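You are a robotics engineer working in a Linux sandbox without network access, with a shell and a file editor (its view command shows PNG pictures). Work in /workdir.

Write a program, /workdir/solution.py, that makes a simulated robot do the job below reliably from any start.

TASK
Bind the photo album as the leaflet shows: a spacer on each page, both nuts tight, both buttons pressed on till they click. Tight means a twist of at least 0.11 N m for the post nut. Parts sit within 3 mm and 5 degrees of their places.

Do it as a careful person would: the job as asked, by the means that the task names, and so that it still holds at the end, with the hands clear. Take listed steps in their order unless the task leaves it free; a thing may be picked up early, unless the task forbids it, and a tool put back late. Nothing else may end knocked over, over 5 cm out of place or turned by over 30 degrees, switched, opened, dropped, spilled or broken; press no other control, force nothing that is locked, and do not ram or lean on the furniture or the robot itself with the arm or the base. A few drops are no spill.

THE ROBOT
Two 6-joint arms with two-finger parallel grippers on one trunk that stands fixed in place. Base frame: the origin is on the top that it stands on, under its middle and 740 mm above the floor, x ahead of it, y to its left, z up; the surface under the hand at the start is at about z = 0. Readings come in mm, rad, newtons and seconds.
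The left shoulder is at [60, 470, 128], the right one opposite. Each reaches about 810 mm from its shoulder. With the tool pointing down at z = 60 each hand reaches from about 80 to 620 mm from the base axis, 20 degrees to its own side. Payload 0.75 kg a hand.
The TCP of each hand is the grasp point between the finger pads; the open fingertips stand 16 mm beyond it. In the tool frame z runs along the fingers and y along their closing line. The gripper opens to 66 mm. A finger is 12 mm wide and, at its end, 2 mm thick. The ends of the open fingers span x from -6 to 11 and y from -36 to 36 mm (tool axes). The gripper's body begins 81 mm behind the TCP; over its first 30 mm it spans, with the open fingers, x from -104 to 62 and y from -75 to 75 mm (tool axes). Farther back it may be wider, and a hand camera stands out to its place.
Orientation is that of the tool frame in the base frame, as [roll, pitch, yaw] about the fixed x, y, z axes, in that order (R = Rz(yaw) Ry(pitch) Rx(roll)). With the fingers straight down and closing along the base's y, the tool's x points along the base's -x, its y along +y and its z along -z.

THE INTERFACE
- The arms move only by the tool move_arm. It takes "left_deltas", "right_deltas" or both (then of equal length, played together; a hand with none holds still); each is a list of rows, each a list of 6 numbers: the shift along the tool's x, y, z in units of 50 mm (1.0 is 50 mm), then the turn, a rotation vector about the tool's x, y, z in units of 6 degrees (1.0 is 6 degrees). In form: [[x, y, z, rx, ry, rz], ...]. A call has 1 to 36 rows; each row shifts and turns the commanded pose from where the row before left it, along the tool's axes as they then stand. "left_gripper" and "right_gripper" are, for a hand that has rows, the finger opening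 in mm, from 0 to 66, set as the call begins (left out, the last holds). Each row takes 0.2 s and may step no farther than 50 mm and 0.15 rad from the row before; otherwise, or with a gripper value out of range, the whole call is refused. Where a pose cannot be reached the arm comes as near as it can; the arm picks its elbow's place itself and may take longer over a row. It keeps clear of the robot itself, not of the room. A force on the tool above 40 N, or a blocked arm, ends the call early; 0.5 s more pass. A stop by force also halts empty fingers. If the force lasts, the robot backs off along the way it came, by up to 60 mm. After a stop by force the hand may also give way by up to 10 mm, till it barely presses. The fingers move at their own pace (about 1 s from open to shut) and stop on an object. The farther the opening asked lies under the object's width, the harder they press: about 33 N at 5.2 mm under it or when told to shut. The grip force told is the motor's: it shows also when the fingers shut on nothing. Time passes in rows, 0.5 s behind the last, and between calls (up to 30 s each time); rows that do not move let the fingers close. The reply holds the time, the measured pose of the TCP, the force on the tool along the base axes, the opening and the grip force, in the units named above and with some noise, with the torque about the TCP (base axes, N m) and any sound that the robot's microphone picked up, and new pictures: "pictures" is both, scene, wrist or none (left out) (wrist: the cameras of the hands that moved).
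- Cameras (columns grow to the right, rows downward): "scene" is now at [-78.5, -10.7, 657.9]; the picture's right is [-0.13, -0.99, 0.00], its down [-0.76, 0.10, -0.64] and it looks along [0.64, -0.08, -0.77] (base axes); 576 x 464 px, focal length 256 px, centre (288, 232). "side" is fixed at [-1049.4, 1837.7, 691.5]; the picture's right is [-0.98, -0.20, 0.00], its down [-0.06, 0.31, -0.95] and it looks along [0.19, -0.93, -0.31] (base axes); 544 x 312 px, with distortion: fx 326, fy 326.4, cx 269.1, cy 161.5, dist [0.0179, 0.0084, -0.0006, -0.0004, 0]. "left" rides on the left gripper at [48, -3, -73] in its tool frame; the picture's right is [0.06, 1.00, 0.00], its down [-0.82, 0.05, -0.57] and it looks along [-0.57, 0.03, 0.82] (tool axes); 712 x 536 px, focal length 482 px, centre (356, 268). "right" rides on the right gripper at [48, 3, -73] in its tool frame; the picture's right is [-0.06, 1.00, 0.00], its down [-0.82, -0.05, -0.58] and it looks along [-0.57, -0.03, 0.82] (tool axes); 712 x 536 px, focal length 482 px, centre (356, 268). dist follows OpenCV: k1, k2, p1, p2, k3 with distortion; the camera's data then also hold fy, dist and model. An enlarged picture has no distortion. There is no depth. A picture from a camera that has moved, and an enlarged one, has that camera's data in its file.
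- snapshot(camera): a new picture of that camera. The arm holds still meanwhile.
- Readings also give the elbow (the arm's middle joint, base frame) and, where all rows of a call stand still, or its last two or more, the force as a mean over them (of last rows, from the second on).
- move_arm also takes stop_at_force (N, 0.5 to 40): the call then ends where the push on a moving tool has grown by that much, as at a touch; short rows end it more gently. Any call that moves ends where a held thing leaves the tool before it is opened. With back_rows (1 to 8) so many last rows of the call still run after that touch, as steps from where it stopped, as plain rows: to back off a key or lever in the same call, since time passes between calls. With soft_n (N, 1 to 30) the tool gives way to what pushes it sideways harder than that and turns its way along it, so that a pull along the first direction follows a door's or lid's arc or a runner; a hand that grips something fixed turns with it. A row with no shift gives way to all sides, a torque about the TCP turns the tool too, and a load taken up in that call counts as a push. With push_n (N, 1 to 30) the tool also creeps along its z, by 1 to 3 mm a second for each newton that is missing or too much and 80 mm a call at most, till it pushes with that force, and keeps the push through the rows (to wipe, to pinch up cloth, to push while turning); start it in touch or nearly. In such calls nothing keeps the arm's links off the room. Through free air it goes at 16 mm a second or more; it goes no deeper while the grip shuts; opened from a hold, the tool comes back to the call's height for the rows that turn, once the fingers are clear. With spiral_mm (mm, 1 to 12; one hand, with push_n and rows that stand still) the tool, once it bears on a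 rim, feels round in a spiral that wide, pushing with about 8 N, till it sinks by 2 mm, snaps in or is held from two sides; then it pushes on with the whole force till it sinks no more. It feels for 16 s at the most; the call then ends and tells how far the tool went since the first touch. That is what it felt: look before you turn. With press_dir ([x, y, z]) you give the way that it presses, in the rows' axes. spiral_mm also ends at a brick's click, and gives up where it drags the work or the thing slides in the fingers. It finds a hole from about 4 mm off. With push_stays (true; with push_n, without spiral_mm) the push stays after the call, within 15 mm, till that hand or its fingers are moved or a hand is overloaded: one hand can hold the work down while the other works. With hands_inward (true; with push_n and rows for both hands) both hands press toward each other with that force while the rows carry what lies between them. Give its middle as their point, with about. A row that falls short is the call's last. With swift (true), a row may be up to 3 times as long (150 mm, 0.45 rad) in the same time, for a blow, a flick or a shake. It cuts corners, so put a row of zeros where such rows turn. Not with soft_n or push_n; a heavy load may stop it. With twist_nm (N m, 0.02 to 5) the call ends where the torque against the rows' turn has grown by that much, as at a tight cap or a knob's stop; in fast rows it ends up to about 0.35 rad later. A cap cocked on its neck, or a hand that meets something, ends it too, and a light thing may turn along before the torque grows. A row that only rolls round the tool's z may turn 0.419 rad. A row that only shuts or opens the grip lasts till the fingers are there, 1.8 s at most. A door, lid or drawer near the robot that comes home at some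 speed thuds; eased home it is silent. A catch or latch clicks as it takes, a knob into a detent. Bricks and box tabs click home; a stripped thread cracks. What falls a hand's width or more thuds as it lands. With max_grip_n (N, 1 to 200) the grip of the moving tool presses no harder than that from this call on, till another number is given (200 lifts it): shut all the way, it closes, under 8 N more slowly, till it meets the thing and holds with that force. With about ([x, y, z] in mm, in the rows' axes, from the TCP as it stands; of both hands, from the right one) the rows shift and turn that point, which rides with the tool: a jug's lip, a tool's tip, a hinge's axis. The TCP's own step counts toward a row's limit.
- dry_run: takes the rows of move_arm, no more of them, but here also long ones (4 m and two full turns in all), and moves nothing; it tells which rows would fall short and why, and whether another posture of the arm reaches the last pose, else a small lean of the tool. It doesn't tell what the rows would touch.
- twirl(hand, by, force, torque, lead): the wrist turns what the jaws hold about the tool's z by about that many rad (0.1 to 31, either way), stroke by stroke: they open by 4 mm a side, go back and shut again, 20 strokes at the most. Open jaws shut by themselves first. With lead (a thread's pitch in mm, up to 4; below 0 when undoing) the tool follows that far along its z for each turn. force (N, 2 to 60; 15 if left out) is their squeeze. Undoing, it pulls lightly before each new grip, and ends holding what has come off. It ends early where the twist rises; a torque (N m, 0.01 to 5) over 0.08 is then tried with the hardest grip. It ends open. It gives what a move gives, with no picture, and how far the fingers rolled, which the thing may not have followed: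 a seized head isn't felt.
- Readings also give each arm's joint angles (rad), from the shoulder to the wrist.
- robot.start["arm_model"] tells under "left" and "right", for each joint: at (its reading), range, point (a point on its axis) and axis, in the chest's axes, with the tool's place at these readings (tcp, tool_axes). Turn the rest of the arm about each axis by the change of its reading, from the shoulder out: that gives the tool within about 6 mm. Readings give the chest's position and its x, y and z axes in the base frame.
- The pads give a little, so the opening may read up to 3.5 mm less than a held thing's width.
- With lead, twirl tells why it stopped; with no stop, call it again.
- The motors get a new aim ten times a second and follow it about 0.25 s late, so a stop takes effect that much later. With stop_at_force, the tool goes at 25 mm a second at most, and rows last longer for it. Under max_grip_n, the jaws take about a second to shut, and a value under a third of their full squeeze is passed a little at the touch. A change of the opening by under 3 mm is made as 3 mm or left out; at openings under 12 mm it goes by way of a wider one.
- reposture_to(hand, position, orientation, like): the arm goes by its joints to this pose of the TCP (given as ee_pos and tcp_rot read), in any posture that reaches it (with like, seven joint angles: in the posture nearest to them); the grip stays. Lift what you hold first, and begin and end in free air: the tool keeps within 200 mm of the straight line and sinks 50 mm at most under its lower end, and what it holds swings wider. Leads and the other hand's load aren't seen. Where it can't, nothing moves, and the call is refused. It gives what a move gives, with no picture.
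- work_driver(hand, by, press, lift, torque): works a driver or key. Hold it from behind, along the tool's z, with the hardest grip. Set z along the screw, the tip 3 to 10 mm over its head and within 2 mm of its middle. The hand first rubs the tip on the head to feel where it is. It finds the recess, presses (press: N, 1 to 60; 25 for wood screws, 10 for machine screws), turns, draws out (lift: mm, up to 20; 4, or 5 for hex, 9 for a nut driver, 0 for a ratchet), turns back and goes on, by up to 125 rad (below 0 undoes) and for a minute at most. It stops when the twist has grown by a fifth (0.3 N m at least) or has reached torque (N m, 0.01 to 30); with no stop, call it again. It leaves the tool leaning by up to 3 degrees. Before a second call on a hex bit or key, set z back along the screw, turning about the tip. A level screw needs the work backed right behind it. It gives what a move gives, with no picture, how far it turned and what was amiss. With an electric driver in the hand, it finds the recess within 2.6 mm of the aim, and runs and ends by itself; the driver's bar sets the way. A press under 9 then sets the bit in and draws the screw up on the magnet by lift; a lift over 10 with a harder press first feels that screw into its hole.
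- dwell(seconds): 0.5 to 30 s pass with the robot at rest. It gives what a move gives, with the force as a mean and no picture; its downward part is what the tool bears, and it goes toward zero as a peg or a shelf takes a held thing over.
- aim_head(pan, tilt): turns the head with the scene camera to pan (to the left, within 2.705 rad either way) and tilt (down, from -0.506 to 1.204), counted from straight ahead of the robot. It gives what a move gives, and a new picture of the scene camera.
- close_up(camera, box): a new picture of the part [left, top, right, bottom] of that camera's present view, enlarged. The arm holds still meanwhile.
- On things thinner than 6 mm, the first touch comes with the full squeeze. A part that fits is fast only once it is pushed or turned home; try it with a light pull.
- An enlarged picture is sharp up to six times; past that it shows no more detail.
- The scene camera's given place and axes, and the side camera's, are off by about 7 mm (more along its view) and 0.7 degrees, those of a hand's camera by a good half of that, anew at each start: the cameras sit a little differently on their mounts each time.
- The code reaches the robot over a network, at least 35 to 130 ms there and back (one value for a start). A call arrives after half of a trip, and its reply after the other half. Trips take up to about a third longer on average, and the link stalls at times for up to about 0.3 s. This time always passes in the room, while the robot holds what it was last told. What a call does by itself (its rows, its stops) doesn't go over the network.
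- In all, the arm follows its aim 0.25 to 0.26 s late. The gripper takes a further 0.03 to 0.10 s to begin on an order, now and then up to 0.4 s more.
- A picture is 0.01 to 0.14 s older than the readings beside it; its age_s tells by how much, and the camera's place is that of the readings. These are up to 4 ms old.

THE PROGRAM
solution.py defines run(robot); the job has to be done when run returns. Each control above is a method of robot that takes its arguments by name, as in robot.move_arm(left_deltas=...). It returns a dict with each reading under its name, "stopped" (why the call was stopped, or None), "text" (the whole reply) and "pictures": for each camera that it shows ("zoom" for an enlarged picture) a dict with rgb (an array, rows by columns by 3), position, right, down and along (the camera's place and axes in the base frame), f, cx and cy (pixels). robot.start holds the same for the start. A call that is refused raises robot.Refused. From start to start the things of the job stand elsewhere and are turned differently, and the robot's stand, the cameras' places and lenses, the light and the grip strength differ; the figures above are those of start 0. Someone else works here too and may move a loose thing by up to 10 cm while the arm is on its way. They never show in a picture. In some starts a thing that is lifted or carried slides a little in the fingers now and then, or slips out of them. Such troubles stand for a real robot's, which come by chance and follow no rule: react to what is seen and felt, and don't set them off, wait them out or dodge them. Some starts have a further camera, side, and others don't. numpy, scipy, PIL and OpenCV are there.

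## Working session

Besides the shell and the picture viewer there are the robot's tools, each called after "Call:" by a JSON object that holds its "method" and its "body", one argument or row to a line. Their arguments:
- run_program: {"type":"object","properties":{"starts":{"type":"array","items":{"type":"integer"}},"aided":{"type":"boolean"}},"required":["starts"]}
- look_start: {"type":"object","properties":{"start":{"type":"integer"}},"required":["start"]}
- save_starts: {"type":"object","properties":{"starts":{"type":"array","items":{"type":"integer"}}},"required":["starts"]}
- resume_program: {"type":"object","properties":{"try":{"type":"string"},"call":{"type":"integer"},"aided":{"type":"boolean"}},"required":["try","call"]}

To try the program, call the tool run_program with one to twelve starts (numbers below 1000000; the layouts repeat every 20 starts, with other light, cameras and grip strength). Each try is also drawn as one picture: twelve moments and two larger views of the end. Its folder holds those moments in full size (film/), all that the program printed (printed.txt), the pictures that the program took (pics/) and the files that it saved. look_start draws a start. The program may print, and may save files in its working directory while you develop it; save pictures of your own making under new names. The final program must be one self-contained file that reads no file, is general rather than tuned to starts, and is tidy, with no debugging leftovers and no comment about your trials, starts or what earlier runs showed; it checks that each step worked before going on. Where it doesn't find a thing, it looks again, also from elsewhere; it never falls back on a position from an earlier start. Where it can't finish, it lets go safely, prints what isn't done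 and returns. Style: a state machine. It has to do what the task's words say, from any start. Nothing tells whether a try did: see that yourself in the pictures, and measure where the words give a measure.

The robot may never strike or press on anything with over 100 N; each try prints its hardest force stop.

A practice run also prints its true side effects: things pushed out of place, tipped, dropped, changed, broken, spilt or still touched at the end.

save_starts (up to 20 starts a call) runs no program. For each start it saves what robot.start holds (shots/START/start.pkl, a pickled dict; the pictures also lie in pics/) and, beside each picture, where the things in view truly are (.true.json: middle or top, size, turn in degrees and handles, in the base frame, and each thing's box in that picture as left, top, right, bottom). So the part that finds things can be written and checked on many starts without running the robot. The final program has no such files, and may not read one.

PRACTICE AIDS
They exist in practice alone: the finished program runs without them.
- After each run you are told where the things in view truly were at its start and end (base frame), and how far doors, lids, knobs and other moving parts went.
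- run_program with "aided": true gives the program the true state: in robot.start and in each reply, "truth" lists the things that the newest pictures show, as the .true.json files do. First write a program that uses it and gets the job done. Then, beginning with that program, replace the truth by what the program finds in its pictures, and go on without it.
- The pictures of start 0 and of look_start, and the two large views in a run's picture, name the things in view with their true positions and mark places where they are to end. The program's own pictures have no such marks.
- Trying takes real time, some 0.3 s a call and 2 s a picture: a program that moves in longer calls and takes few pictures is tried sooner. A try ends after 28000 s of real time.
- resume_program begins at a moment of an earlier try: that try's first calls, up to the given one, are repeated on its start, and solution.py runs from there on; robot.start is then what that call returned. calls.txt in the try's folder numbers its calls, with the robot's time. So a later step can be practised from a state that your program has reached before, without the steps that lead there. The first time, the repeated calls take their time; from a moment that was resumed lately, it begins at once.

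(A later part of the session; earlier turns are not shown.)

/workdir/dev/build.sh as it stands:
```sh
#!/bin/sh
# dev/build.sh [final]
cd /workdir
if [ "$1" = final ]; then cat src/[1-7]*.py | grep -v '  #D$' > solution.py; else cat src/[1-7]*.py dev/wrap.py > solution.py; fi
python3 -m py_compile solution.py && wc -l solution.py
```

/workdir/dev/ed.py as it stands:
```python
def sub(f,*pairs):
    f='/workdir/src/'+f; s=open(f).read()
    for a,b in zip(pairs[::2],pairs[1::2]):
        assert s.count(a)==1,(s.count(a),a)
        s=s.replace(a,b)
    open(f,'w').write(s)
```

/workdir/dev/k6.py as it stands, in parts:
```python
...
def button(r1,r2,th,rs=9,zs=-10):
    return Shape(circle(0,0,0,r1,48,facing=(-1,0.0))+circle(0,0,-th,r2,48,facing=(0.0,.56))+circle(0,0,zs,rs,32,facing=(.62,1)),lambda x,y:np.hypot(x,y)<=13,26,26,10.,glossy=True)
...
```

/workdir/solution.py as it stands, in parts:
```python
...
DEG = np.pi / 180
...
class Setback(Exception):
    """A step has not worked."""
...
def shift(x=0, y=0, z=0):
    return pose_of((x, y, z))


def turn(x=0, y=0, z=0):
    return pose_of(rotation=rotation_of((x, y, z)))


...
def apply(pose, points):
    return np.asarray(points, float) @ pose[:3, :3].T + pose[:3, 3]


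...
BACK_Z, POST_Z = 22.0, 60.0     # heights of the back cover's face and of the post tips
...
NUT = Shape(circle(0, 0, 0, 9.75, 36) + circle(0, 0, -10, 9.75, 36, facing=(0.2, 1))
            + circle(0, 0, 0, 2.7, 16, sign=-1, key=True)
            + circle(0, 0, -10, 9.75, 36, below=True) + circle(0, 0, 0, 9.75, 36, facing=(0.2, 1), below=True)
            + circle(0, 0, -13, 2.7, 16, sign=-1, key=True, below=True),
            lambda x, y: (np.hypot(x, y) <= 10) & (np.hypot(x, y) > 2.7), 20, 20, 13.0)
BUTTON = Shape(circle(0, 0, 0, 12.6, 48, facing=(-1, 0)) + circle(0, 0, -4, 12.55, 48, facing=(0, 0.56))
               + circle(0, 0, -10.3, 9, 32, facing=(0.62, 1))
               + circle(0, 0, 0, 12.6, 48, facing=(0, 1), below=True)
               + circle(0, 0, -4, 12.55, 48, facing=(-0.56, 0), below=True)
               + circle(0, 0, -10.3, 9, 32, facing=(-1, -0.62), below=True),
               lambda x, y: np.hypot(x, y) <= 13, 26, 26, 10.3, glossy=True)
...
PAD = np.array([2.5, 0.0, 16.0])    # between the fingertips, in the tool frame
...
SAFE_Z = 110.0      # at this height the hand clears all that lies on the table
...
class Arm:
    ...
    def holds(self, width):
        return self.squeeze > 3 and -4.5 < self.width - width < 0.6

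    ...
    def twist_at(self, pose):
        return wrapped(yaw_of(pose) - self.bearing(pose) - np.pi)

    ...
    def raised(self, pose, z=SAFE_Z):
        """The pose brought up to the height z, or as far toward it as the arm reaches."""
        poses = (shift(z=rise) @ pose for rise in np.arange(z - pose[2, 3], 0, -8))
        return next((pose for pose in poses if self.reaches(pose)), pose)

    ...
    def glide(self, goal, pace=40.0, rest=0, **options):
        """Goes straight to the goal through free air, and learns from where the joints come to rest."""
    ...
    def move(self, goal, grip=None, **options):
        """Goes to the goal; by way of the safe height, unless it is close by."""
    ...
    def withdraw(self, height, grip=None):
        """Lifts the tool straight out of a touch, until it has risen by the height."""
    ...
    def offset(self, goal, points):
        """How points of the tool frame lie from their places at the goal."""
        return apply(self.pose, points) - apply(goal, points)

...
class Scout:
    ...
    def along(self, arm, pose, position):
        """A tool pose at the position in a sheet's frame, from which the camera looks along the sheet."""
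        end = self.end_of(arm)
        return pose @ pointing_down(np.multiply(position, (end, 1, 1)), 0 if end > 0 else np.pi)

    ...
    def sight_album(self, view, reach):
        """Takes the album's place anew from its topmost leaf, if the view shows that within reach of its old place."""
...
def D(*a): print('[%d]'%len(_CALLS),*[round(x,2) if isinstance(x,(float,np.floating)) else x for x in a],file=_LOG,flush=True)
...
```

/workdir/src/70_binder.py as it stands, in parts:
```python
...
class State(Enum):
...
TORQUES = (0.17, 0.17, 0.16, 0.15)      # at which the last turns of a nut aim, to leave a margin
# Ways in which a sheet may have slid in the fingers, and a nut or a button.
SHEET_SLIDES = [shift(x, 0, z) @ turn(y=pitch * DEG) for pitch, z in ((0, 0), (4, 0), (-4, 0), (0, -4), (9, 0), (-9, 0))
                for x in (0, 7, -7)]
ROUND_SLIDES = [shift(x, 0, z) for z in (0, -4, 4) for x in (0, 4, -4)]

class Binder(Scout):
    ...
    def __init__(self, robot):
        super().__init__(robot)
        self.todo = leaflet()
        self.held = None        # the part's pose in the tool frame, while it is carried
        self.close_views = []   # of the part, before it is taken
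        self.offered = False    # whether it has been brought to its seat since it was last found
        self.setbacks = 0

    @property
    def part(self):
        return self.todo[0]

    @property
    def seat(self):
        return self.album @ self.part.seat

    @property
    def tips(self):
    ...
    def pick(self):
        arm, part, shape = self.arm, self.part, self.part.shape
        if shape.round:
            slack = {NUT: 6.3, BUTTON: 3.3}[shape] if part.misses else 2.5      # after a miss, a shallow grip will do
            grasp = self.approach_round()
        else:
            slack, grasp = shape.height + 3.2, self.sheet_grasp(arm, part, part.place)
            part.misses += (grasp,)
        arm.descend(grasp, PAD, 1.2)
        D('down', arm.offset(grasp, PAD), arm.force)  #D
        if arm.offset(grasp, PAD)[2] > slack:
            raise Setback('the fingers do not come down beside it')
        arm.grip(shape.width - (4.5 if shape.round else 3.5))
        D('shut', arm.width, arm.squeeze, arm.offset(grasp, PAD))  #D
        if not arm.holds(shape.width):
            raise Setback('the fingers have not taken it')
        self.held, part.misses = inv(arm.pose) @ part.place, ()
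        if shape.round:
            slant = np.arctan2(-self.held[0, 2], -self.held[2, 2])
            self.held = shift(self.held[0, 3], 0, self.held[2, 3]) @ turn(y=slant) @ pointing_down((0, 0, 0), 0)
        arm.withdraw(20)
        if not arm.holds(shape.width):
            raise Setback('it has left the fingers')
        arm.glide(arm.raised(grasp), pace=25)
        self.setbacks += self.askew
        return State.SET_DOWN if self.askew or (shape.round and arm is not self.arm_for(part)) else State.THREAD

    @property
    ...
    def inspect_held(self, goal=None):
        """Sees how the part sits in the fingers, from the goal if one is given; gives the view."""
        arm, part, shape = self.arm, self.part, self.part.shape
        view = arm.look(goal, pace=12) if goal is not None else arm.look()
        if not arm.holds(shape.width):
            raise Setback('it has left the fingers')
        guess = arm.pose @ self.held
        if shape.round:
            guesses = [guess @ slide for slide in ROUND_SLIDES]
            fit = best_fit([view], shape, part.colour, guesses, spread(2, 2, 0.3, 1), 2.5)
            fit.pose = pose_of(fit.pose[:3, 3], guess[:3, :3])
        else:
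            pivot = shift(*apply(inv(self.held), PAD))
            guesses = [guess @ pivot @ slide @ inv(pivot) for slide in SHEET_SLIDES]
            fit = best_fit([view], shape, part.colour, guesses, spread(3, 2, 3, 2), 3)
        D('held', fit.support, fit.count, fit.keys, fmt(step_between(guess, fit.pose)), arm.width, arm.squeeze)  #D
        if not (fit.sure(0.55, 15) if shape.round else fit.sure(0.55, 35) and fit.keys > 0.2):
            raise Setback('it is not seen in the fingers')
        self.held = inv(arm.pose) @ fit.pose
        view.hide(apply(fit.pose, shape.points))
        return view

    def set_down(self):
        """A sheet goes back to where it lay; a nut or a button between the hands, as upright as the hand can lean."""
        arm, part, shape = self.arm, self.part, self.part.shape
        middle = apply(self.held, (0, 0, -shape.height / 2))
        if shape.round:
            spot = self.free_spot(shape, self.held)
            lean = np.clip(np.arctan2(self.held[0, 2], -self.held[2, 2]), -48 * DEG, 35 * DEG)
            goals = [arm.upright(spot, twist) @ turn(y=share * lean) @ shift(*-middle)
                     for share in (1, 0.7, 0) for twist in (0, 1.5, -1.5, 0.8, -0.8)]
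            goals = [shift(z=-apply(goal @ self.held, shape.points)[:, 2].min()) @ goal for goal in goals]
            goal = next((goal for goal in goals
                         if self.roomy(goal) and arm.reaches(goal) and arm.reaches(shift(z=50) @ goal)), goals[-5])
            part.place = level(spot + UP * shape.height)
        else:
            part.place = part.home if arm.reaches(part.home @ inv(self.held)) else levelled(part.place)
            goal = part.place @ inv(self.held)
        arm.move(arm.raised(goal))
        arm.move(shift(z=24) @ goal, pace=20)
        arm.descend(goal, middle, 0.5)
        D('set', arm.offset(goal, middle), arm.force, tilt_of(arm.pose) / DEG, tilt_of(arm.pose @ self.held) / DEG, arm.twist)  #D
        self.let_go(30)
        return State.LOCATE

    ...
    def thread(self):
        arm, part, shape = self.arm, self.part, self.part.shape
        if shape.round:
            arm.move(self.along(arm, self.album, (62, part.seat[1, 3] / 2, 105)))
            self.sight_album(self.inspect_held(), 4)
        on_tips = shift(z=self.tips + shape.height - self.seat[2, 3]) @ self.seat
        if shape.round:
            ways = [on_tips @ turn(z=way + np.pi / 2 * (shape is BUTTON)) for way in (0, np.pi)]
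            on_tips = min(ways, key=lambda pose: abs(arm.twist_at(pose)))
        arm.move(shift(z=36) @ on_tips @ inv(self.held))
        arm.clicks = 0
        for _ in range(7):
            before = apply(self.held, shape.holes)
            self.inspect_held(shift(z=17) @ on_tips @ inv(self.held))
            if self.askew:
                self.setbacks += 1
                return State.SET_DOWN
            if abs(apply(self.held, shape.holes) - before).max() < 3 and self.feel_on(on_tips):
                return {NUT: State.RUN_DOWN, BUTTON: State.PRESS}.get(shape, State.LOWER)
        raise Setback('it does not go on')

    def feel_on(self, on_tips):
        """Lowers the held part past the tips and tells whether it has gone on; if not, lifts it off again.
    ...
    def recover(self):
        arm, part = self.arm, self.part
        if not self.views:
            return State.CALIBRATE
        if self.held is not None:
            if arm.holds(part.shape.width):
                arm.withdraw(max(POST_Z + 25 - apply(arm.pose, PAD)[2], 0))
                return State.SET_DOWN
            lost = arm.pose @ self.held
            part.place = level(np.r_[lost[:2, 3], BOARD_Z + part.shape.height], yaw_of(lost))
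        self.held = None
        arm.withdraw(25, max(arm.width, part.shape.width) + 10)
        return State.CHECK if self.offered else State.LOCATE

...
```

```bash
cd /workdir; cat dev/ed.py; cat > dev/e11.py <<'EOF'
from ed import sub
sub('70_binder.py',
"""# Ways in which a sheet may have slid in the fingers, and a nut or a button.
SHEET_SLIDES = [shift(x, 0, z) @ turn(y=pitch * DEG) for pitch, z in ((0, 0), (4, 0), (-4, 0), (0, -4), (9, 0), (-9, 0))
                for x in (0, 7, -7)]
""",
"""CARRY_Z = 155.0             # at this height a sheet that has sagged in the fingers still clears the posts
# Ways in which a sheet may have slid or sagged about the fingertips, and in which a nut or a button may have slid.
SHEET_SLIDES = [shift(*PAD) @ shift(x, 0, z) @ turn(y=sag * DEG) @ shift(*-PAD) for x in (0, 7, -7)
                for sag, z in ((0, 0), (0, 4), (-4, 0), (4, 0), (-9, 0), (9, 0), (15, 0), (22, 0), (30, 0))]
""",
"""            pivot = shift(*apply(inv(self.held), PAD))
            guesses = [guess @ pivot @ slide @ inv(pivot) for slide in SHEET_SLIDES]
""",
"""            guesses = [arm.pose @ slide @ self.held for slide in SHEET_SLIDES]
""",
"""        if arm.offset(grasp, PAD)[2] > slack:
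            raise Setback""",
"""        if arm.offset(grasp, PAD)[2] > slack:
            arm.withdraw(12)
            raise Setback""",
"""        self.held, part.misses = inv(arm.pose) @ part.place, ()
""",
"""        self.held, part.misses, arm.clicks = inv(arm.pose) @ part.place, (), 0
""",
"""        arm.glide(arm.raised(grasp), pace=25)
        self.setbacks += self.askew
""",
"""        arm.glide(self.aloft(grasp), pace=25)
        self.setbacks += self.askew
""",
"""    @property
    def askew(self):""",
"""    def aloft(self, pose):
        \"\"\"The tool's pose brought up to the height at which the part is carried.\"\"\"
        return self.arm.raised(pose, SAFE_Z if self.part.shape.round else CARRY_Z)

    @property
    def askew(self):""",
"""        middle = apply(self.held, (0, 0, -shape.height / 2))
        if shape.round:
""",
"""        middle = apply(self.held, (0, 0, -shape.height / 2))
        rise = (self.aloft(arm.pose) - arm.pose)[2, 3]
        if rise > 8:
            arm.withdraw(rise)
        if shape.round:
""",
"""        arm.move(arm.raised(goal))
        arm.move(shift(z=24) @ goal, pace=20)
""",
"""        arm.move(self.aloft(goal))
        arm.move(shift(z=24) @ goal, pace=20)
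""",
"""        if shape.round:
            arm.move(self.along(arm, self.album, (62, part.seat[1, 3] / 2, 105)))
            self.sight_album(self.inspect_held(), 4)
        on_tips = shift(z=self.tips + shape.height - self.seat[2, 3]) @ self.seat
        if shape.round:
            ways = [on_tips @ turn(z=way + np.pi / 2 * (shape is BUTTON)) for way in (0, np.pi)]
            on_tips = min(ways, key=lambda pose: abs(arm.twist_at(pose)))
        arm.move(shift(z=36) @ on_tips @ inv(self.held))
        arm.clicks = 0
        for _ in range(7):
            before = apply(self.held, shape.holes)
            self.inspect_held(shift(z=17) @ on_tips @ inv(self.held))
            if self.askew:
                self.setbacks += 1
                return State.SET_DOWN
            if abs(apply(self.held, shape.holes) - before).max() < 3 and self.feel_on(on_tips):
                return {NUT: State.RUN_DOWN, BUTTON: State.PRESS}.get(shape, State.LOWER)
        raise Setback('it does not go on')
""",
"""        if shape.round:
            arm.move(self.along(arm, self.album, (62, part.seat[1, 3] / 2, 105)))
        else:
            arm.move(self.aloft(self.seat @ inv(self.held)))
        view = self.inspect_held()
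        if shape.round:
            self.sight_album(view, 4)
        self.insist_on_level()
        on_tips = shift(z=self.tips + shape.height - self.seat[2, 3]) @ self.seat
        if shape.round:
            ways = [on_tips @ turn(z=way + np.pi / 2 * (shape is BUTTON)) for way in (0, np.pi)]
            on_tips = min(ways, key=lambda pose: abs(arm.twist_at(pose)))
        arm.move(shift(z=36) @ on_tips @ inv(self.held), pace=25)
        for _ in range(7):
            before = apply(self.held, shape.holes)
            self.inspect_held(shift(z=17) @ on_tips @ inv(self.held))
            self.insist_on_level()
            if abs(apply(self.held, shape.holes) - before).max() < 3 and self.feel_on(on_tips):
                return {NUT: State.RUN_DOWN, BUTTON: State.PRESS}.get(shape, State.LOWER)
        raise Setback('it does not go on')

    def insist_on_level(self):
        if self.askew:
            raise Setback('it has tilted in the fingers')
""",
"""            self.inspect_held()
            offsets = apply(arm.pose @ self.held, shape.holes) - apply(on_tips, shape.holes)
            on = ((offsets[:, 2] < -2) | (arm.clicks > 0)) & (norm(offsets[:, :2], axis=1) < 3)
            D('  holes', offsets.ravel(), on, arm.force)  #D
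            if on.all():
""",
"""            self.inspect_held()
            offsets = apply(arm.pose @ self.held, shape.holes) - apply(on_tips, shape.holes)
            on = (offsets[:, 2] < (0 if shape is BUTTON else -2)) & (norm(offsets[:, :2], axis=1) < 3)
            D('  holes', offsets.ravel(), on, arm.force, arm.clicks)  #D
            if on.all() or arm.clicks:
""",
"""            if arm.holds(part.shape.width):
                arm.withdraw(max(POST_Z + 25 - apply(arm.pose, PAD)[2], 0))
                return State.SET_DOWN
""",
"""            if arm.holds(part.shape.width):
                return State.PRESS if part.shape is BUTTON and arm.clicks else State.SET_DOWN
""")
EOF
cd dev && python3 e11.py && cd .. && dev/build.sh && export OMP_NUM_THREADS=1 && python3 dev/flakes.py solution.py | head; sed -n 1,60p dev/mock.py
```

```text
def sub(f,*pairs):
    f='/workdir/src/'+f; s=open(f).read()
    for a,b in zip(pairs[::2],pairs[1::2]):
        assert s.count(a)==1,(s.count(a),a)
        s=s.replace(a,b)
    open(f,'w').write(s)
1658 solution.py
unused local inner disc_scores
unused local outer disc_scores
unused local index button_pose
unused local low fit_round
unused local high fit_round
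unused local tilts fit_round
unused local posts strangeness
unused local x strangeness
unused local distance places_around
unused local bearing places_around
# crude smoke test: perfect arm, stubbed vision
import sys,pickle,random,numpy as np,io,contextlib
src=''.join(open(f).read() for f in sorted(__import__('glob').glob('/workdir/src/[1-7]*.py')))
G={'D':(print if len(sys.argv)>2 else lambda *a:None),'fmt':lambda s:s,'__name__':'m'}
import types; m=types.ModuleType('m'); sys.modules['m']=m; m.__dict__.update(G); exec(compile(src,'all.py','exec'),m.__dict__); G=m.__dict__
open('/tmp/all.py','w').write(src)
from scipy.spatial.transform import Rotation as R
st=pickle.load(open('/workdir/shots/0/start.pkl','rb')); P=float(sys.argv[1]); random.seed(int(P*1000))
class Refused(Exception): pass
class Robot:
    Refused=Refused; start=st
    def __init__(s):
        s.ch={h:G['Chain'](st,h) for h in('left','right')}; s.q={h:np.array(st[h+'_joint angles'])[G['JOINTS']] for h in s.ch}
        s.p={h:s.ch[h].forward(s.q[h])[0] for h in s.ch}; s.w={h:66. for h in s.ch}; s.n=0; s.t=0
    def reply(s,**k):
        r=dict(st,text='',stopped=None,clock=s.t); r.update(k)
        for h in s.ch:
            q=s.ch[h].inverse(s.p[h],s.q[h]); s.q[h]=s.q[h] if q is None else q
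            r[h+'_ee_pos']=s.p[h][:3,3]; r[h+'_tcp_rot']=R.from_matrix(s.p[h][:3,:3]).as_euler('xyz'); r[h+'_joint angles']=np.insert(s.q[h],2,0)
            W=B.part.shape.width if B and B.todo else 0
            r[h+'_gripper_width']=max(s.w[h],W-1); r[h+'_gripper_force']=10*(s.w[h]<W-1)*(random.random()>P/3)
        return r
    def move_arm(s,**k):
        s.n+=1; s.t+=.5
        for h in s.ch:
            for row in k.get(h+'_deltas',()):
                row=np.array(row)*G['ROW_UNITS']; s.t+=.2
                assert np.isfinite(row).all() and np.linalg.norm(row[:3])<=50 and (np.linalg.norm(row[3:])<=.15 or abs(row[5])<=.419 and not row[:5].any()),row
                pv=G['shift'](*k.get('about',())); s.p[h]=s.p[h]@pv@G['step_pose'](row)@np.linalg.inv(pv)
                q=s.ch[h].inverse(s.p[h],s.q[h]); s.q[h]=s.q[h] if q is None else q
            s.w[h]=k.get(h+'_gripper',s.w[h])
        if 'twist_nm' in k and random.random()<.4: return s.reply(stopped='torque')
        if k.get('push_n',0)>10 and random.random()<.5: return s.reply(heard='snap')
        return s.reply()
    def dry_run(s,**k): return dict(text='')
    def aim_head(s,**k): return s.reply()
    def snapshot(s,**k): return s.reply()
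B=None; rb=Robot(); B=G['Binder'](rb); lv=G['level']
homes={'PAGE':lv((352,-279,18.5),-1.55),'SPACER':lv((405,392,19.5),0),'COVER':lv((442,-278,20.5),-1.55),'NUT':lv((160,361,21)),'BUTTON':lv((305,-477,10))}
def fit(views,shape,colour,guess,sigma,reach=3):
    ok=random.random()>P
    return G['Sighting'](guess,.95*ok,100*ok,1.,colour,np.eye(6)*100)
def propose(views,shape,colour,low,high,z,yaws,most=1,least=.1,ignored=()):
    if np.max(np.array(high)-low)>450: return [next(v for k,v in homes.items() if G[k] is shape)]
    return [lv(np.r_[(np.array(low)+high)/2,z],yaws[len(yaws)//2])]
G['fit_shape']=fit; G['propose']=propose; G['button_pose']=lambda v,p:None
def cal(self): self.album=lv((375,-30,22),-np.pi/2); return G['State'].SURVEY
G['Binder'].calibrate=cal
B.run(); print(rb.n,rb.t)
```

```bash
cd /workdir; export OMP_NUM_THREADS=1; timeout 500 python3 dev/mock.py 0.03 | tail -25; awk 'length>120 && !/  #D$/ {print FILENAME": "FNR}' src/*.py; cp solution.py bak/sol_033.py; ls runs | tail -15
```

```text
the spacer on the purple page, thread: it has left the fingers
The album is bound.
500 677.4000000000121
031_start4
031_start7
031_start9
032_start23
032_start25
032_start26
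032_start31
032_start34
032_start36
032_start37
032_start38
032_start41
032_start48
032_start51
032_start55
```

Call:
{"method": "run_program", "body": {
  "starts": [41,26,34,37,60,62,64,67,69,70,73,79],
  "aided": true
}}

```text
start 41: the program ran to its end; ended at 1141 s after 685 calls; force stops 0; side effects: none; picture: runs/033_start41/film.png
truly, at the start (base frame, mm): album page middle [306.0, -205.0, 19.0], turned -87.0 degrees; spacer strip middle [359.0, 467.0, 18.0], turned 0.0 degrees; album page middle [225.0, 297.0, 19.0], turned -90.0 degrees; spacer strip middle [359.0, 437.0, 18.0], turned 0.0 degrees; album page middle [405.0, 298.0, 19.0], turned -90.0 degrees; spacer strip middle [359.0, 407.0, 18.0], turned 0.0 degrees; album page middle [217.0, -210.0, 19.0], turned -87.0 degrees; spacer strip middle [357.0, -319.0, 18.0], turned 3.0 degrees; album page middle [315.0, 297.0, 19.0], turned -90.0 degrees; spacer strip middle [360.0, -361.0, 18.0], turned 3.0 degrees; front cover middle [396.0, -200.0, 21.0], turned -87.0 degrees; post nut middle [246.0, 445.0, 14.0], turned -90.0 degrees; post nut middle [34.0, 226.0, 7.0], turned 50.0 degrees; snap button middle [248.0, -348.0, 13.0], turned -87.0 degrees; snap button middle [60.0, -181.0, 6.0], turned 9.0 degrees; back cover middle [325.0, 20.0, 39.0], turned -90.0 degrees
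truly, at the end (base frame, mm): album page middle [326.0, 20.0, 24.0], turned -90.0 degrees; spacer strip middle [348.0, 21.0, 25.0], turned -90.0 degrees; album page middle [326.0, 20.0, 29.0], turned -90.0 degrees; spacer strip middle [348.0, 21.0, 35.0], turned -90.0 degrees; album page middle [326.0, 21.0, 34.0], turned -90.0 degrees; spacer strip middle [348.0, 20.0, 30.0], turned -90.0 degrees; album page middle [326.0, 21.0, 39.0], turned -90.0 degrees; spacer strip middle [348.0, 21.0, 40.0], turned 90.0 degrees; album page middle [325.0, 21.0, 44.0], turned -90.0 degrees; spacer strip middle [348.0, 22.0, 45.0], turned 90.0 degrees; front cover middle [326.0, 21.0, 51.0], turned -90.0 degrees; post nut middle [348.0, 81.0, 57.0], turned 149.0 degrees; post nut middle [348.0, -39.0, 57.0], turned 40.0 degrees; snap button middle [315.0, 79.0, 56.0], turned 76.0 degrees; snap button middle [315.0, -37.0, 56.0], turned -81.0 degrees; left page board middle [314.0, 345.0, 8.0], turned -90.0 degrees
the red button, pick: it is no longer there
The album is bound.

start 26: the program ran to its end; ended at 1183 s after 705 calls; force stops 0; side effects: none; picture: runs/033_start26/film.png
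truly, at the start (base frame, mm): album page middle [305.0, -258.0, 19.0], turned -86.0 degrees; spacer strip middle [355.0, 442.0, 18.0], turned 0.0 degrees; album page middle [220.0, 272.0, 19.0], turned -90.0 degrees; spacer strip middle [355.0, 412.0, 18.0], turned 0.0 degrees; album page middle [400.0, 272.0, 19.0], turned -90.0 degrees; spacer strip middle [355.0, 382.0, 18.0], turned 0.0 degrees; album page middle [215.0, -264.0, 19.0], turned -86.0 degrees; spacer strip middle [357.0, -371.0, 18.0], turned 4.0 degrees; album page middle [310.0, 272.0, 19.0], turned -90.0 degrees; spacer strip middle [360.0, -413.0, 18.0], turned 4.0 degrees; front cover middle [395.0, -253.0, 21.0], turned -86.0 degrees; post nut middle [243.0, 443.0, 14.0], turned 73.0 degrees; post nut middle [158.0, 366.0, 7.0], turned 56.0 degrees; snap button middle [248.0, -402.0, 13.0], turned -86.0 degrees; snap button middle [108.0, -173.0, 6.0], turned 85.0 degrees; back cover middle [325.0, 20.0, 39.0], turned -90.0 degrees
truly, at the end (base frame, mm): album page middle [326.0, 20.0, 24.0], turned -90.0 degrees; spacer strip middle [348.0, 21.0, 35.0], turned -90.0 degrees; album page middle [325.0, 20.0, 29.0], turned -90.0 degrees; spacer strip middle [347.0, 20.0, 25.0], turned -90.0 degrees; album page middle [325.0, 21.0, 34.0], turned -90.0 degrees; spacer strip middle [347.0, 19.0, 30.0], turned -90.0 degrees; album page middle [326.0, 20.0, 39.0], turned -90.0 degrees; spacer strip middle [348.0, 20.0, 40.0], turned 90.0 degrees; album page middle [326.0, 20.0, 44.0], turned -90.0 degrees; spacer strip middle [348.0, 20.0, 45.0], turned 90.0 degrees; front cover middle [325.0, 20.0, 51.0], turned -90.0 degrees; post nut middle [348.0, -40.0, 57.0], turned -25.0 degrees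; post nut middle [348.0, 80.0, 57.0], turned -20.0 degrees; snap button middle [315.0, 78.0, 56.0], turned 46.0 degrees; snap button middle [314.0, -38.0, 56.0], turned 0.0 degrees; left page board middle [310.0, 320.0, 8.0], turned -90.0 degrees
The album is bound.

start 34: the program ran to its end; ended at 1191 s after 725 calls; force stops 0; side effects: none; picture: runs/033_start34/film.png
truly, at the start (base frame, mm): album page middle [360.0, -282.0, 19.0], turned -90.0 degrees; spacer strip middle [407.0, 376.0, 18.0], turned -2.0 degrees; album page middle [265.0, 212.0, 19.0], turned -92.0 degrees; spacer strip middle [405.0, 346.0, 18.0], turned -2.0 degrees; album page middle [445.0, 205.0, 19.0], turned -92.0 degrees; spacer strip middle [404.0, 316.0, 18.0], turned -2.0 degrees; album page middle [270.0, -282.0, 19.0], turned -90.0 degrees; spacer strip middle [405.0, -398.0, 18.0], turned 0.0 degrees; album page middle [355.0, 208.0, 19.0], turned -92.0 degrees; spacer strip middle [405.0, -440.0, 18.0], turned 0.0 degrees; front cover middle [450.0, -282.0, 21.0], turned -90.0 degrees; post nut middle [293.0, 359.0, 14.0], turned -92.0 degrees; post nut middle [166.0, 161.0, 7.0], turned -8.0 degrees; snap button middle [294.0, -422.0, 13.0], turned -90.0 degrees; snap button middle [168.0, -365.0, 6.0], turned -74.0 degrees; back cover middle [375.0, -30.0, 39.0], turned -90.0 degrees
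truly, at the end (base frame, mm): album page middle [376.0, -30.0, 24.0], turned -90.0 degrees; spacer strip middle [397.0, -31.0, 35.0], turned -90.0 degrees; album page middle [375.0, -30.0, 29.0], turned -90.0 degrees; spacer strip middle [397.0, -30.0, 40.0], turned -90.0 degrees; album page middle [375.0, -30.0, 34.0], turned -90.0 degrees; spacer strip middle [397.0, -30.0, 45.0], turned -90.0 degrees; album page middle [375.0, -31.0, 39.0], turned -90.0 degrees; spacer strip middle [398.0, -30.0, 25.0], turned 90.0 degrees; album page middle [375.0, -30.0, 44.0], turned -90.0 degrees; spacer strip middle [398.0, -30.0, 30.0], turned 90.0 degrees; front cover middle [375.0, -29.0, 51.0], turned -90.0 degrees; post nut middle [398.0, 30.0, 57.0], turned 150.0 degrees; post nut middle [397.0, -90.0, 57.0], turned -45.0 degrees; snap button middle [365.0, 29.0, 56.0], turned -4.0 degrees; snap button middle [364.0, -87.0, 56.0], turned -118.0 degrees; right page board middle [360.0, -330.0, 8.0], turned -90.0 degrees
the spacer on the green page, pick: stopped in row 6 (left hand): the held thing left the tool; the commanded pose is now the measured one
the red button, pick: it is no longer there
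The album is bound.

start 37: the program ran to its end; ended at 476 s after 250 calls; force stops 0; side effects: none; picture: runs/033_start37/film.png
truly, at the start (base frame, mm): album page middle [356.0, -284.0, 19.0], turned -93.0 degrees; spacer strip middle [405.0, 392.0, 18.0], turned 0.0 degrees; album page middle [270.0, 222.0, 19.0], turned -90.0 degrees; spacer strip middle [405.0, 362.0, 18.0], turned 0.0 degrees; album page middle [450.0, 222.0, 19.0], turned -90.0 degrees; spacer strip middle [405.0, 332.0, 18.0], turned 0.0 degrees; album page middle [266.0, -280.0, 19.0], turned -93.0 degrees; spacer strip middle [395.0, -402.0, 18.0], turned -3.0 degrees; album page middle [360.0, 222.0, 19.0], turned -90.0 degrees; spacer strip middle [393.0, -444.0, 18.0], turned -3.0 degrees; front cover middle [445.0, -289.0, 21.0], turned -93.0 degrees; post nut middle [290.0, 419.0, 8.0], turned -76.0 degrees; post nut middle [112.0, 308.0, 7.0], turned 123.0 degrees; snap button middle [346.0, -480.0, 9.0], turned 75.0 degrees; snap button middle [119.0, -275.0, 6.0], turned -36.0 degrees; back cover middle [375.0, -30.0, 39.0], turned -90.0 degrees
truly, at the end (base frame, mm): album page middle [376.0, -31.0, 24.0], turned -90.0 degrees; spacer strip middle [397.0, -31.0, 30.0], turned -90.0 degrees; album page middle [376.0, -31.0, 29.0], turned -90.0 degrees; spacer strip middle [398.0, -30.0, 25.0], turned -90.0 degrees; album page middle [428.0, 221.0, 19.0], turned -110.0 degrees; spacer strip middle [405.0, 332.0, 18.0], turned 0.0 degrees; album page middle [266.0, -280.0, 19.0], turned -93.0 degrees; spacer strip middle [395.0, -402.0, 18.0], turned -3.0 degrees; album page middle [360.0, 222.0, 19.0], turned -90.0 degrees; spacer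 strip middle [393.0, -444.0, 18.0], turned -3.0 degrees; front cover middle [446.0, -289.0, 21.0], turned -93.0 degrees; post nut middle [290.0, 419.0, 8.0], turned -76.0 degrees; post nut middle [112.0, 308.0, 7.0], turned 123.0 degrees; snap button middle [346.0, -480.0, 9.0], turned 75.0 degrees; snap button middle [119.0, -275.0, 6.0], turned -36.0 degrees; right page board middle [353.0, -332.0, 8.0], turned -93.0 degrees
the yellow page, lower: stopped in row 1 (left hand): the held thing left the tool; the commanded pose is now the measured one
Not done: the yellow page, the spacer on the yellow page, the green page, the spacer on the green page, the purple page, the spacer on the purple page, the front cover, the left nut, the right nut, the red button, the yellow button.

start 60: the program ran to its end; ended at 1180 s after 708 calls; force stops 0; side effects: none; picture: runs/033_start60/film.png
truly, at the start (base frame, mm): album page middle [352.0, -279.0, 19.0], turned -89.0 degrees; spacer strip middle [405.0, 392.0, 18.0], turned 0.0 degrees; album page middle [270.0, 222.0, 19.0], turned -90.0 degrees; spacer strip middle [405.0, 362.0, 18.0], turned 0.0 degrees; album page middle [450.0, 222.0, 19.0], turned -90.0 degrees; spacer strip middle [405.0, 332.0, 18.0], turned 0.0 degrees; album page middle [262.0, -280.0, 19.0], turned -89.0 degrees; spacer strip middle [398.0, -395.0, 18.0], turned 1.0 degrees; album page middle [360.0, 222.0, 19.0], turned -90.0 degrees; spacer strip middle [399.0, -437.0, 18.0], turned 1.0 degrees; front cover middle [442.0, -278.0, 21.0], turned -89.0 degrees; post nut middle [292.0, 370.0, 14.0], turned -90.0 degrees; post nut middle [163.0, 148.0, 7.0], turned -20.0 degrees; snap button middle [305.0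, -477.0, 6.0], turned -11.0 degrees; snap button middle [174.0, -208.0, 6.0], turned -5.0 degrees; back cover middle [375.0, -30.0, 39.0], turned -90.0 degrees
truly, at the end (base frame, mm): album page middle [375.0, -30.0, 24.0], turned -90.0 degrees; spacer strip middle [397.0, -30.0, 25.0], turned -90.0 degrees; album page middle [375.0, -30.0, 29.0], turned -90.0 degrees; spacer strip middle [398.0, -29.0, 35.0], turned -90.0 degrees; album page middle [375.0, -29.0, 34.0], turned -90.0 degrees; spacer strip middle [397.0, -30.0, 45.0], turned -90.0 degrees; album page middle [376.0, -30.0, 39.0], turned -90.0 degrees; spacer strip middle [397.0, -29.0, 30.0], turned 90.0 degrees; album page middle [376.0, -30.0, 44.0], turned -90.0 degrees; spacer strip middle [397.0, -30.0, 40.0], turned 90.0 degrees; front cover middle [376.0, -30.0, 51.0], turned -90.0 degrees; post nut middle [398.0, 30.0, 57.0], turned 158.0 degrees; post nut middle [398.0, -90.0, 57.0], turned -47.0 degrees; snap button middle [365.0, 28.0, 56.0], turned -135.0 degrees; snap button middle [365.0, -88.0, 56.0], turned -69.0 degrees; right page board middle [353.0, -327.0, 8.0], turned -89.0 degrees
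The album is bound.

start 62: the program ran to its end; ended at 1299 s after 809 calls; force stops 0; side effects: none; picture: runs/033_start62/film.png
truly, at the start (base frame, mm): album page middle [356.0, -270.0, 19.0], turned -87.0 degrees; spacer strip middle [412.0, 363.0, 18.0], turned -1.0 degrees; album page middle [273.0, 196.0, 19.0], turned -91.0 degrees; spacer strip middle [411.0, 333.0, 18.0], turned -1.0 degrees; album page middle [453.0, 192.0, 19.0], turned -91.0 degrees; spacer strip middle [410.0, 303.0, 18.0], turned -1.0 degrees; album page middle [266.0, -275.0, 19.0], turned -87.0 degrees; spacer strip middle [406.0, -384.0, 18.0], turned 3.0 degrees; album page middle [363.0, 194.0, 19.0], turned -91.0 degrees; spacer strip middle [408.0, -426.0, 18.0], turned 3.0 degrees; front cover middle [446.0, -266.0, 21.0], turned -87.0 degrees; post nut middle [298.0, 344.0, 14.0], turned -91.0 degrees; post nut middle [211.0, 342.0, 7.0], turned -84.0 degrees; snap button middle [297.0, -413.0, 13.0], turned -87.0 degrees; snap button middle [132.0, -256.0, 6.0], turned 1.0 degrees; back cover middle [375.0, -30.0, 39.0], turned -90.0 degrees
truly, at the end (base frame, mm): album page middle [375.0, -29.0, 24.0], turned -90.0 degrees; spacer strip middle [397.0, -30.0, 35.0], turned -90.0 degrees; album page middle [376.0, -29.0, 29.0], turned -90.0 degrees; spacer strip middle [398.0, -29.0, 25.0], turned -90.0 degrees; album page middle [376.0, -30.0, 34.0], turned -90.0 degrees; spacer strip middle [397.0, -29.0, 30.0], turned -90.0 degrees; album page middle [375.0, -30.0, 39.0], turned -90.0 degrees; spacer strip middle [397.0, -29.0, 40.0], turned 90.0 degrees; album page middle [375.0, -29.0, 44.0], turned -90.0 degrees; spacer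 strip middle [397.0, -29.0, 45.0], turned 90.0 degrees; front cover middle [375.0, -30.0, 51.0], turned -90.0 degrees; post nut middle [398.0, 30.0, 57.0], turned 172.0 degrees; post nut middle [397.0, -90.0, 57.0], turned -180.0 degrees; snap button middle [364.0, 28.0, 56.0], turned 55.0 degrees; snap button middle [364.0, -88.0, 56.0], turned -70.0 degrees; right page board middle [358.0, -318.0, 8.0], turned -87.0 degrees
the spacer on the purple page, pick: stopped in row 6 (right hand): the held thing left the tool; the commanded pose is now the measured one
the spacer on the purple page, thread: it has tilted in the fingers
The album is bound.

start 64: the program ran to its end; ended at 1216 s after 746 calls; force stops 0; side effects: none; picture: runs/033_start64/film.png
truly, at the start (base frame, mm): album page middle [364.0, -256.0, 19.0], turned -92.0 degrees; spacer strip middle [412.0, 385.0, 18.0], turned 0.0 degrees; album page middle [276.0, 215.0, 19.0], turned -90.0 degrees; spacer strip middle [412.0, 355.0, 18.0], turned 0.0 degrees; album page middle [456.0, 214.0, 19.0], turned -90.0 degrees; spacer strip middle [412.0, 325.0, 18.0], turned 0.0 degrees; album page middle [275.0, -253.0, 19.0], turned -92.0 degrees; spacer strip middle [406.0, -373.0, 18.0], turned -2.0 degrees; album page middle [366.0, 215.0, 19.0], turned -90.0 degrees; spacer strip middle [404.0, -415.0, 18.0], turned -2.0 degrees; front cover middle [454.0, -259.0, 21.0], turned -92.0 degrees; post nut middle [299.0, 363.0, 14.0], turned -90.0 degrees; post nut middle [238.0, 400.0, 14.0], turned 38.0 degrees; snap button middle [294.0, -394.0, 13.0], turned -92.0 degrees; snap button middle [153.0, -309.0, 6.0], turned -175.0 degrees; back cover middle [375.0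, -30.0, 39.0], turned -90.0 degrees
truly, at the end (base frame, mm): album page middle [376.0, -30.0, 24.0], turned -90.0 degrees; spacer strip middle [398.0, -30.0, 25.0], turned -90.0 degrees; album page middle [375.0, -30.0, 29.0], turned -90.0 degrees; spacer strip middle [398.0, -30.0, 30.0], turned -90.0 degrees; album page middle [375.0, -31.0, 34.0], turned -90.0 degrees; spacer strip middle [397.0, -31.0, 35.0], turned -90.0 degrees; album page middle [376.0, -31.0, 39.0], turned -90.0 degrees; spacer strip middle [398.0, -30.0, 45.0], turned 90.0 degrees; album page middle [376.0, -31.0, 44.0], turned -90.0 degrees; spacer strip middle [398.0, -31.0, 40.0], turned 90.0 degrees; front cover middle [376.0, -30.0, 51.0], turned -90.0 degrees; post nut middle [398.0, 30.0, 57.0], turned -156.0 degrees; post nut middle [398.0, -90.0, 57.0], turned -53.0 degrees; snap button middle [365.0, 28.0, 56.0], turned 43.0 degrees; snap button middle [365.0, -88.0, 56.0], turned 125.0 degrees; right page board middle [363.0, -304.0, 8.0], turned -92.0 degrees
the left nut, pick: it is no longer there
The album is bound.

start 67: the program ran to its end; ended at 1146 s after 713 calls; force stops 0; side effects: none; picture: runs/033_start67/film.png
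truly, at the start (base frame, mm): album page middle [360.0, -282.0, 19.0], turned -90.0 degrees; spacer strip middle [407.0, 369.0, 18.0], turned 1.0 degrees; album page middle [276.0, 196.0, 19.0], turned -89.0 degrees; spacer strip middle [408.0, 339.0, 18.0], turned 1.0 degrees; album page middle [456.0, 200.0, 19.0], turned -89.0 degrees; spacer strip middle [409.0, 309.0, 18.0], turned 1.0 degrees; album page middle [270.0, -282.0, 19.0], turned -90.0 degrees; spacer strip middle [405.0, -398.0, 18.0], turned 0.0 degrees; album page middle [366.0, 198.0, 19.0], turned -89.0 degrees; spacer strip middle [405.0, -440.0, 18.0], turned 0.0 degrees; front cover middle [450.0, -282.0, 21.0], turned -90.0 degrees; post nut middle [295.0, 344.0, 14.0], turned -89.0 degrees; post nut middle [160.0, 230.0, 7.0], turned -76.0 degrees; snap button middle [294.0, -422.0, 13.0], turned -90.0 degrees; snap button middle [179.0, -365.0, 6.0], turned 100.0 degrees; back cover middle [375.0, -30.0, 39.0], turned -90.0 degrees
truly, at the end (base frame, mm): album page middle [376.0, -29.0, 24.0], turned -90.0 degrees; spacer strip middle [398.0, -29.0, 25.0], turned -90.0 degrees; album page middle [376.0, -30.0, 29.0], turned -90.0 degrees; spacer strip middle [398.0, -29.0, 45.0], turned -90.0 degrees; album page middle [376.0, -29.0, 34.0], turned -90.0 degrees; spacer strip middle [398.0, -29.0, 40.0], turned -90.0 degrees; album page middle [376.0, -29.0, 39.0], turned -90.0 degrees; spacer strip middle [398.0, -29.0, 35.0], turned 90.0 degrees; album page middle [376.0, -29.0, 44.0], turned -90.0 degrees; spacer strip middle [397.0, -30.0, 30.0], turned 90.0 degrees; front cover middle [376.0, -29.0, 51.0], turned -90.0 degrees; post nut middle [398.0, 31.0, 57.0], turned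 135.0 degrees; post nut middle [398.0, -89.0, 57.0], turned -61.0 degrees; snap button middle [365.0, 29.0, 56.0], turned 42.0 degrees; snap button middle [365.0, -87.0, 56.0], turned 62.0 degrees; right page board middle [360.0, -330.0, 8.0], turned -90.0 degrees
the spacer on the red page, pick: it has left the fingers
the left nut, pick: it is no longer there
The album is bound.

start 69: the program ran to its end; ended at 1132 s after 696 calls; force stops 0; side effects: none; picture: runs/033_start69/film.png
truly, at the start (base frame, mm): album page middle [360.0, -282.0, 19.0], turned -90.0 degrees; spacer strip middle [413.0, 402.0, 18.0], turned -2.0 degrees; album page middle [273.0, 236.0, 19.0], turned -92.0 degrees; spacer strip middle [412.0, 372.0, 18.0], turned -2.0 degrees; album page middle [453.0, 231.0, 19.0], turned -92.0 degrees; spacer strip middle [411.0, 342.0, 18.0], turned -2.0 degrees; album page middle [270.0, -282.0, 19.0], turned -90.0 degrees; spacer strip middle [405.0, -398.0, 18.0], turned 0.0 degrees; album page middle [363.0, 234.0, 19.0], turned -92.0 degrees; spacer strip middle [405.0, -440.0, 18.0], turned 0.0 degrees; front cover middle [450.0, -282.0, 21.0], turned -90.0 degrees; post nut middle [298.0, 350.0, 14.0], turned 138.0 degrees; post nut middle [123.0, 307.0, 7.0], turned 36.0 degrees; snap button middle [294.0, -422.0, 13.0], turned -90.0 degrees; snap button middle [201.0, -196.0, 6.0], turned -5.0 degrees; right page board middle [360.0, -330.0, 8.0], turned -90.0 degrees
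truly, at the end (base frame, mm): album page middle [376.0, -31.0, 24.0], turned -90.0 degrees; spacer strip middle [398.0, -30.0, 30.0], turned -90.0 degrees; album page middle [376.0, -30.0, 29.0], turned -90.0 degrees; spacer strip middle [397.0, -30.0, 35.0], turned -90.0 degrees; album page middle [376.0, -30.0, 34.0], turned -90.0 degrees; spacer strip middle [398.0, -31.0, 45.0], turned -90.0 degrees; album page middle [376.0, -31.0, 39.0], turned -90.0 degrees; spacer strip middle [397.0, -31.0, 25.0], turned 90.0 degrees; album page middle [376.0, -30.0, 44.0], turned -90.0 degrees; spacer strip middle [398.0, -31.0, 40.0], turned 90.0 degrees; front cover middle [376.0, -31.0, 51.0], turned -90.0 degrees; post nut middle [398.0, 29.0, 57.0], turned 35.0 degrees; post nut middle [398.0, -91.0, 57.0], turned 36.0 degrees; snap button middle [366.0, 27.0, 56.0], turned 46.0 degrees; snap button middle [365.0, -89.0, 56.0], turned -29.0 degrees; right page board middle [360.0, -330.0, 8.0], turned -90.0 degrees
the spacer on the orange page, pick: it has left the fingers
the spacer on the purple page, pick: it has left the fingers
The album is bound.

start 70: the program ran to its end; ended at 1249 s after 737 calls; force stops 0; side effects: none; picture: runs/033_start70/film.png
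truly, at the start (base frame, mm): album page middle [360.0, -252.0, 19.0], turned -88.0 degrees; spacer strip middle [408.0, 412.0, 18.0], turned 0.0 degrees; album page middle [274.0, 241.0, 19.0], turned -90.0 degrees; spacer strip middle [408.0, 382.0, 18.0], turned 0.0 degrees; album page middle [454.0, 242.0, 19.0], turned -90.0 degrees; spacer strip middle [408.0, 352.0, 18.0], turned 0.0 degrees; album page middle [270.0, -255.0, 19.0], turned -88.0 degrees; spacer strip middle [408.0, -367.0, 18.0], turned 2.0 degrees; album page middle [364.0, 242.0, 19.0], turned -90.0 degrees; spacer strip middle [409.0, -409.0, 18.0], turned 2.0 degrees; front cover middle [450.0, -250.0, 21.0], turned -88.0 degrees; post nut middle [295.0, 389.0, 14.0], turned -90.0 degrees; post nut middle [290.0, 425.0, 14.0], turned 146.0 degrees; snap button middle [298.0, -394.0, 13.0], turned -88.0 degrees; snap button middle [55.0, -287.0, 6.0], turned 64.0 degrees; right page board middle [361.0, -300.0, 8.0], turned -88.0 degrees
truly, at the end (base frame, mm): album page middle [375.0, 21.0, 24.0], turned -90.0 degrees; spacer strip middle [397.0, 21.0, 25.0], turned -90.0 degrees; album page middle [376.0, 21.0, 29.0], turned -90.0 degrees; spacer strip middle [398.0, 21.0, 30.0], turned -90.0 degrees; album page middle [376.0, 21.0, 34.0], turned -90.0 degrees; spacer strip middle [398.0, 21.0, 35.0], turned -90.0 degrees; album page middle [376.0, 20.0, 39.0], turned -90.0 degrees; spacer strip middle [397.0, 21.0, 45.0], turned 90.0 degrees; album page middle [376.0, 21.0, 44.0], turned -90.0 degrees; spacer strip middle [398.0, 20.0, 40.0], turned 90.0 degrees; front cover middle [375.0, 20.0, 51.0], turned -90.0 degrees; post nut middle [398.0, 81.0, 57.0], turned 151.0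 degrees; post nut middle [398.0, -39.0, 57.0], turned -41.0 degrees; snap button middle [365.0, 78.0, 56.0], turned 41.0 degrees; snap button middle [364.0, -38.0, 56.0], turned -25.0 degrees; right page board middle [361.0, -300.0, 8.0], turned -88.0 degrees
The album is bound.

start 73: the program ran to its end; ended at 1206 s after 720 calls; force stops 0; side effects: none; picture: runs/033_start73/film.png
truly, at the start (base frame, mm): album page middle [350.0, -254.0, 19.0], turned -91.0 degrees; spacer strip middle [410.0, 385.0, 18.0], turned 0.0 degrees; album page middle [276.0, 214.0, 19.0], turned -90.0 degrees; spacer strip middle [410.0, 355.0, 18.0], turned 0.0 degrees; album page middle [456.0, 215.0, 19.0], turned -90.0 degrees; spacer strip middle [410.0, 325.0, 18.0], turned 0.0 degrees; album page middle [260.0, -253.0, 19.0], turned -91.0 degrees; spacer strip middle [393.0, -371.0, 18.0], turned -1.0 degrees; album page middle [366.0, 214.0, 19.0], turned -90.0 degrees; spacer strip middle [392.0, -413.0, 18.0], turned -1.0 degrees; front cover middle [440.0, -256.0, 21.0], turned -91.0 degrees; post nut middle [297.0, 362.0, 14.0], turned -90.0 degrees; post nut middle [216.0, 276.0, 8.0], turned -85.0 degrees; snap button middle [392.0, -478.0, 6.0], turned -62.0 degrees; snap button middle [115.0, -254.0, 6.0], turned 108.0 degrees; right page board middle [349.0, -302.0, 8.0], turned -91.0 degrees
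truly, at the end (base frame, mm): album page middle [376.0, -29.0, 24.0], turned -90.0 degrees; spacer strip middle [398.0, -29.0, 25.0], turned -90.0 degrees; album page middle [376.0, -30.0, 29.0], turned -90.0 degrees; spacer strip middle [398.0, -30.0, 40.0], turned -90.0 degrees; album page middle [376.0, -30.0, 34.0], turned -89.0 degrees; spacer strip middle [398.0, -29.0, 45.0], turned -91.0 degrees; album page middle [376.0, -30.0, 39.0], turned -90.0 degrees; album page middle [376.0, -29.0, 44.0], turned -90.0 degrees; spacer strip middle [398.0, -30.0, 35.0], turned 90.0 degrees; front cover middle [376.0, -29.0, 51.0], turned -90.0 degrees; post nut middle [398.0, 30.0, 57.0], turned 165.0 degrees; post nut middle [398.0, -90.0, 57.0], turned 174.0 degrees; snap button middle [365.0, 29.0, 56.0], turned 105.0 degrees; snap button middle [365.0, -87.0, 56.0], turned 31.0 degrees; right page board middle [349.0, -302.0, 8.0], turned -91.0 degrees; left page board middle [366.0, 262.0, 8.0], turned -90.0 degrees
The album is bound.

start 79: the program ran to its end; ended at 1290 s after 794 calls; force stops 0; side effects: none; picture: runs/033_start79/film.png
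truly, at the start (base frame, mm): album page middle [360.0, -282.0, 19.0], turned -90.0 degrees; spacer strip middle [405.0, 392.0, 18.0], turned 0.0 degrees; album page middle [270.0, 222.0, 19.0], turned -90.0 degrees; spacer strip middle [405.0, 362.0, 18.0], turned 0.0 degrees; album page middle [450.0, 222.0, 19.0], turned -90.0 degrees; spacer strip middle [405.0, 332.0, 18.0], turned 0.0 degrees; album page middle [270.0, -282.0, 19.0], turned -90.0 degrees; spacer strip middle [405.0, -398.0, 18.0], turned 0.0 degrees; album page middle [360.0, 222.0, 19.0], turned -90.0 degrees; spacer strip middle [405.0, -440.0, 18.0], turned 0.0 degrees; front cover middle [450.0, -282.0, 21.0], turned -90.0 degrees; post nut middle [293.0, 337.0, 14.0], turned -23.0 degrees; post nut middle [141.0, 203.0, 7.0], turned -61.0 degrees; snap button middle [294.0, -422.0, 13.0], turned -90.0 degrees; snap button middle [180.0, -389.0, 6.0], turned 55.0 degrees; back cover middle [375.0, -30.0, 39.0], turned -90.0 degrees
truly, at the end (base frame, mm): album page middle [376.0, -30.0, 24.0], turned -90.0 degrees; spacer strip middle [397.0, -30.0, 25.0], turned -90.0 degrees; album page middle [376.0, -30.0, 29.0], turned -90.0 degrees; spacer strip middle [398.0, -30.0, 30.0], turned -90.0 degrees; album page middle [376.0, -29.0, 34.0], turned -90.0 degrees; spacer strip middle [398.0, -30.0, 35.0], turned -90.0 degrees; album page middle [376.0, -29.0, 39.0], turned -90.0 degrees; spacer strip middle [398.0, -29.0, 40.0], turned 90.0 degrees; album page middle [375.0, -29.0, 44.0], turned -90.0 degrees; spacer strip middle [397.0, -30.0, 45.0], turned 90.0 degrees; front cover middle [376.0, -30.0, 51.0], turned -90.0 degrees; post nut middle [398.0, 30.0, 57.0], turned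 -126.0 degrees; post nut middle [398.0, -90.0, 57.0], turned -147.0 degrees; snap button middle [365.0, 28.0, 56.0], turned 52.0 degrees; snap button middle [365.0, -88.0, 56.0], turned -12.0 degrees; right page board middle [360.0, -330.0, 8.0], turned -90.0 degrees
the orange page, pick: stopped in row 6 (left hand): the held thing left the tool; the commanded pose is now the measured one
the left nut, pick: it has left the fingers
The album is bound.
```

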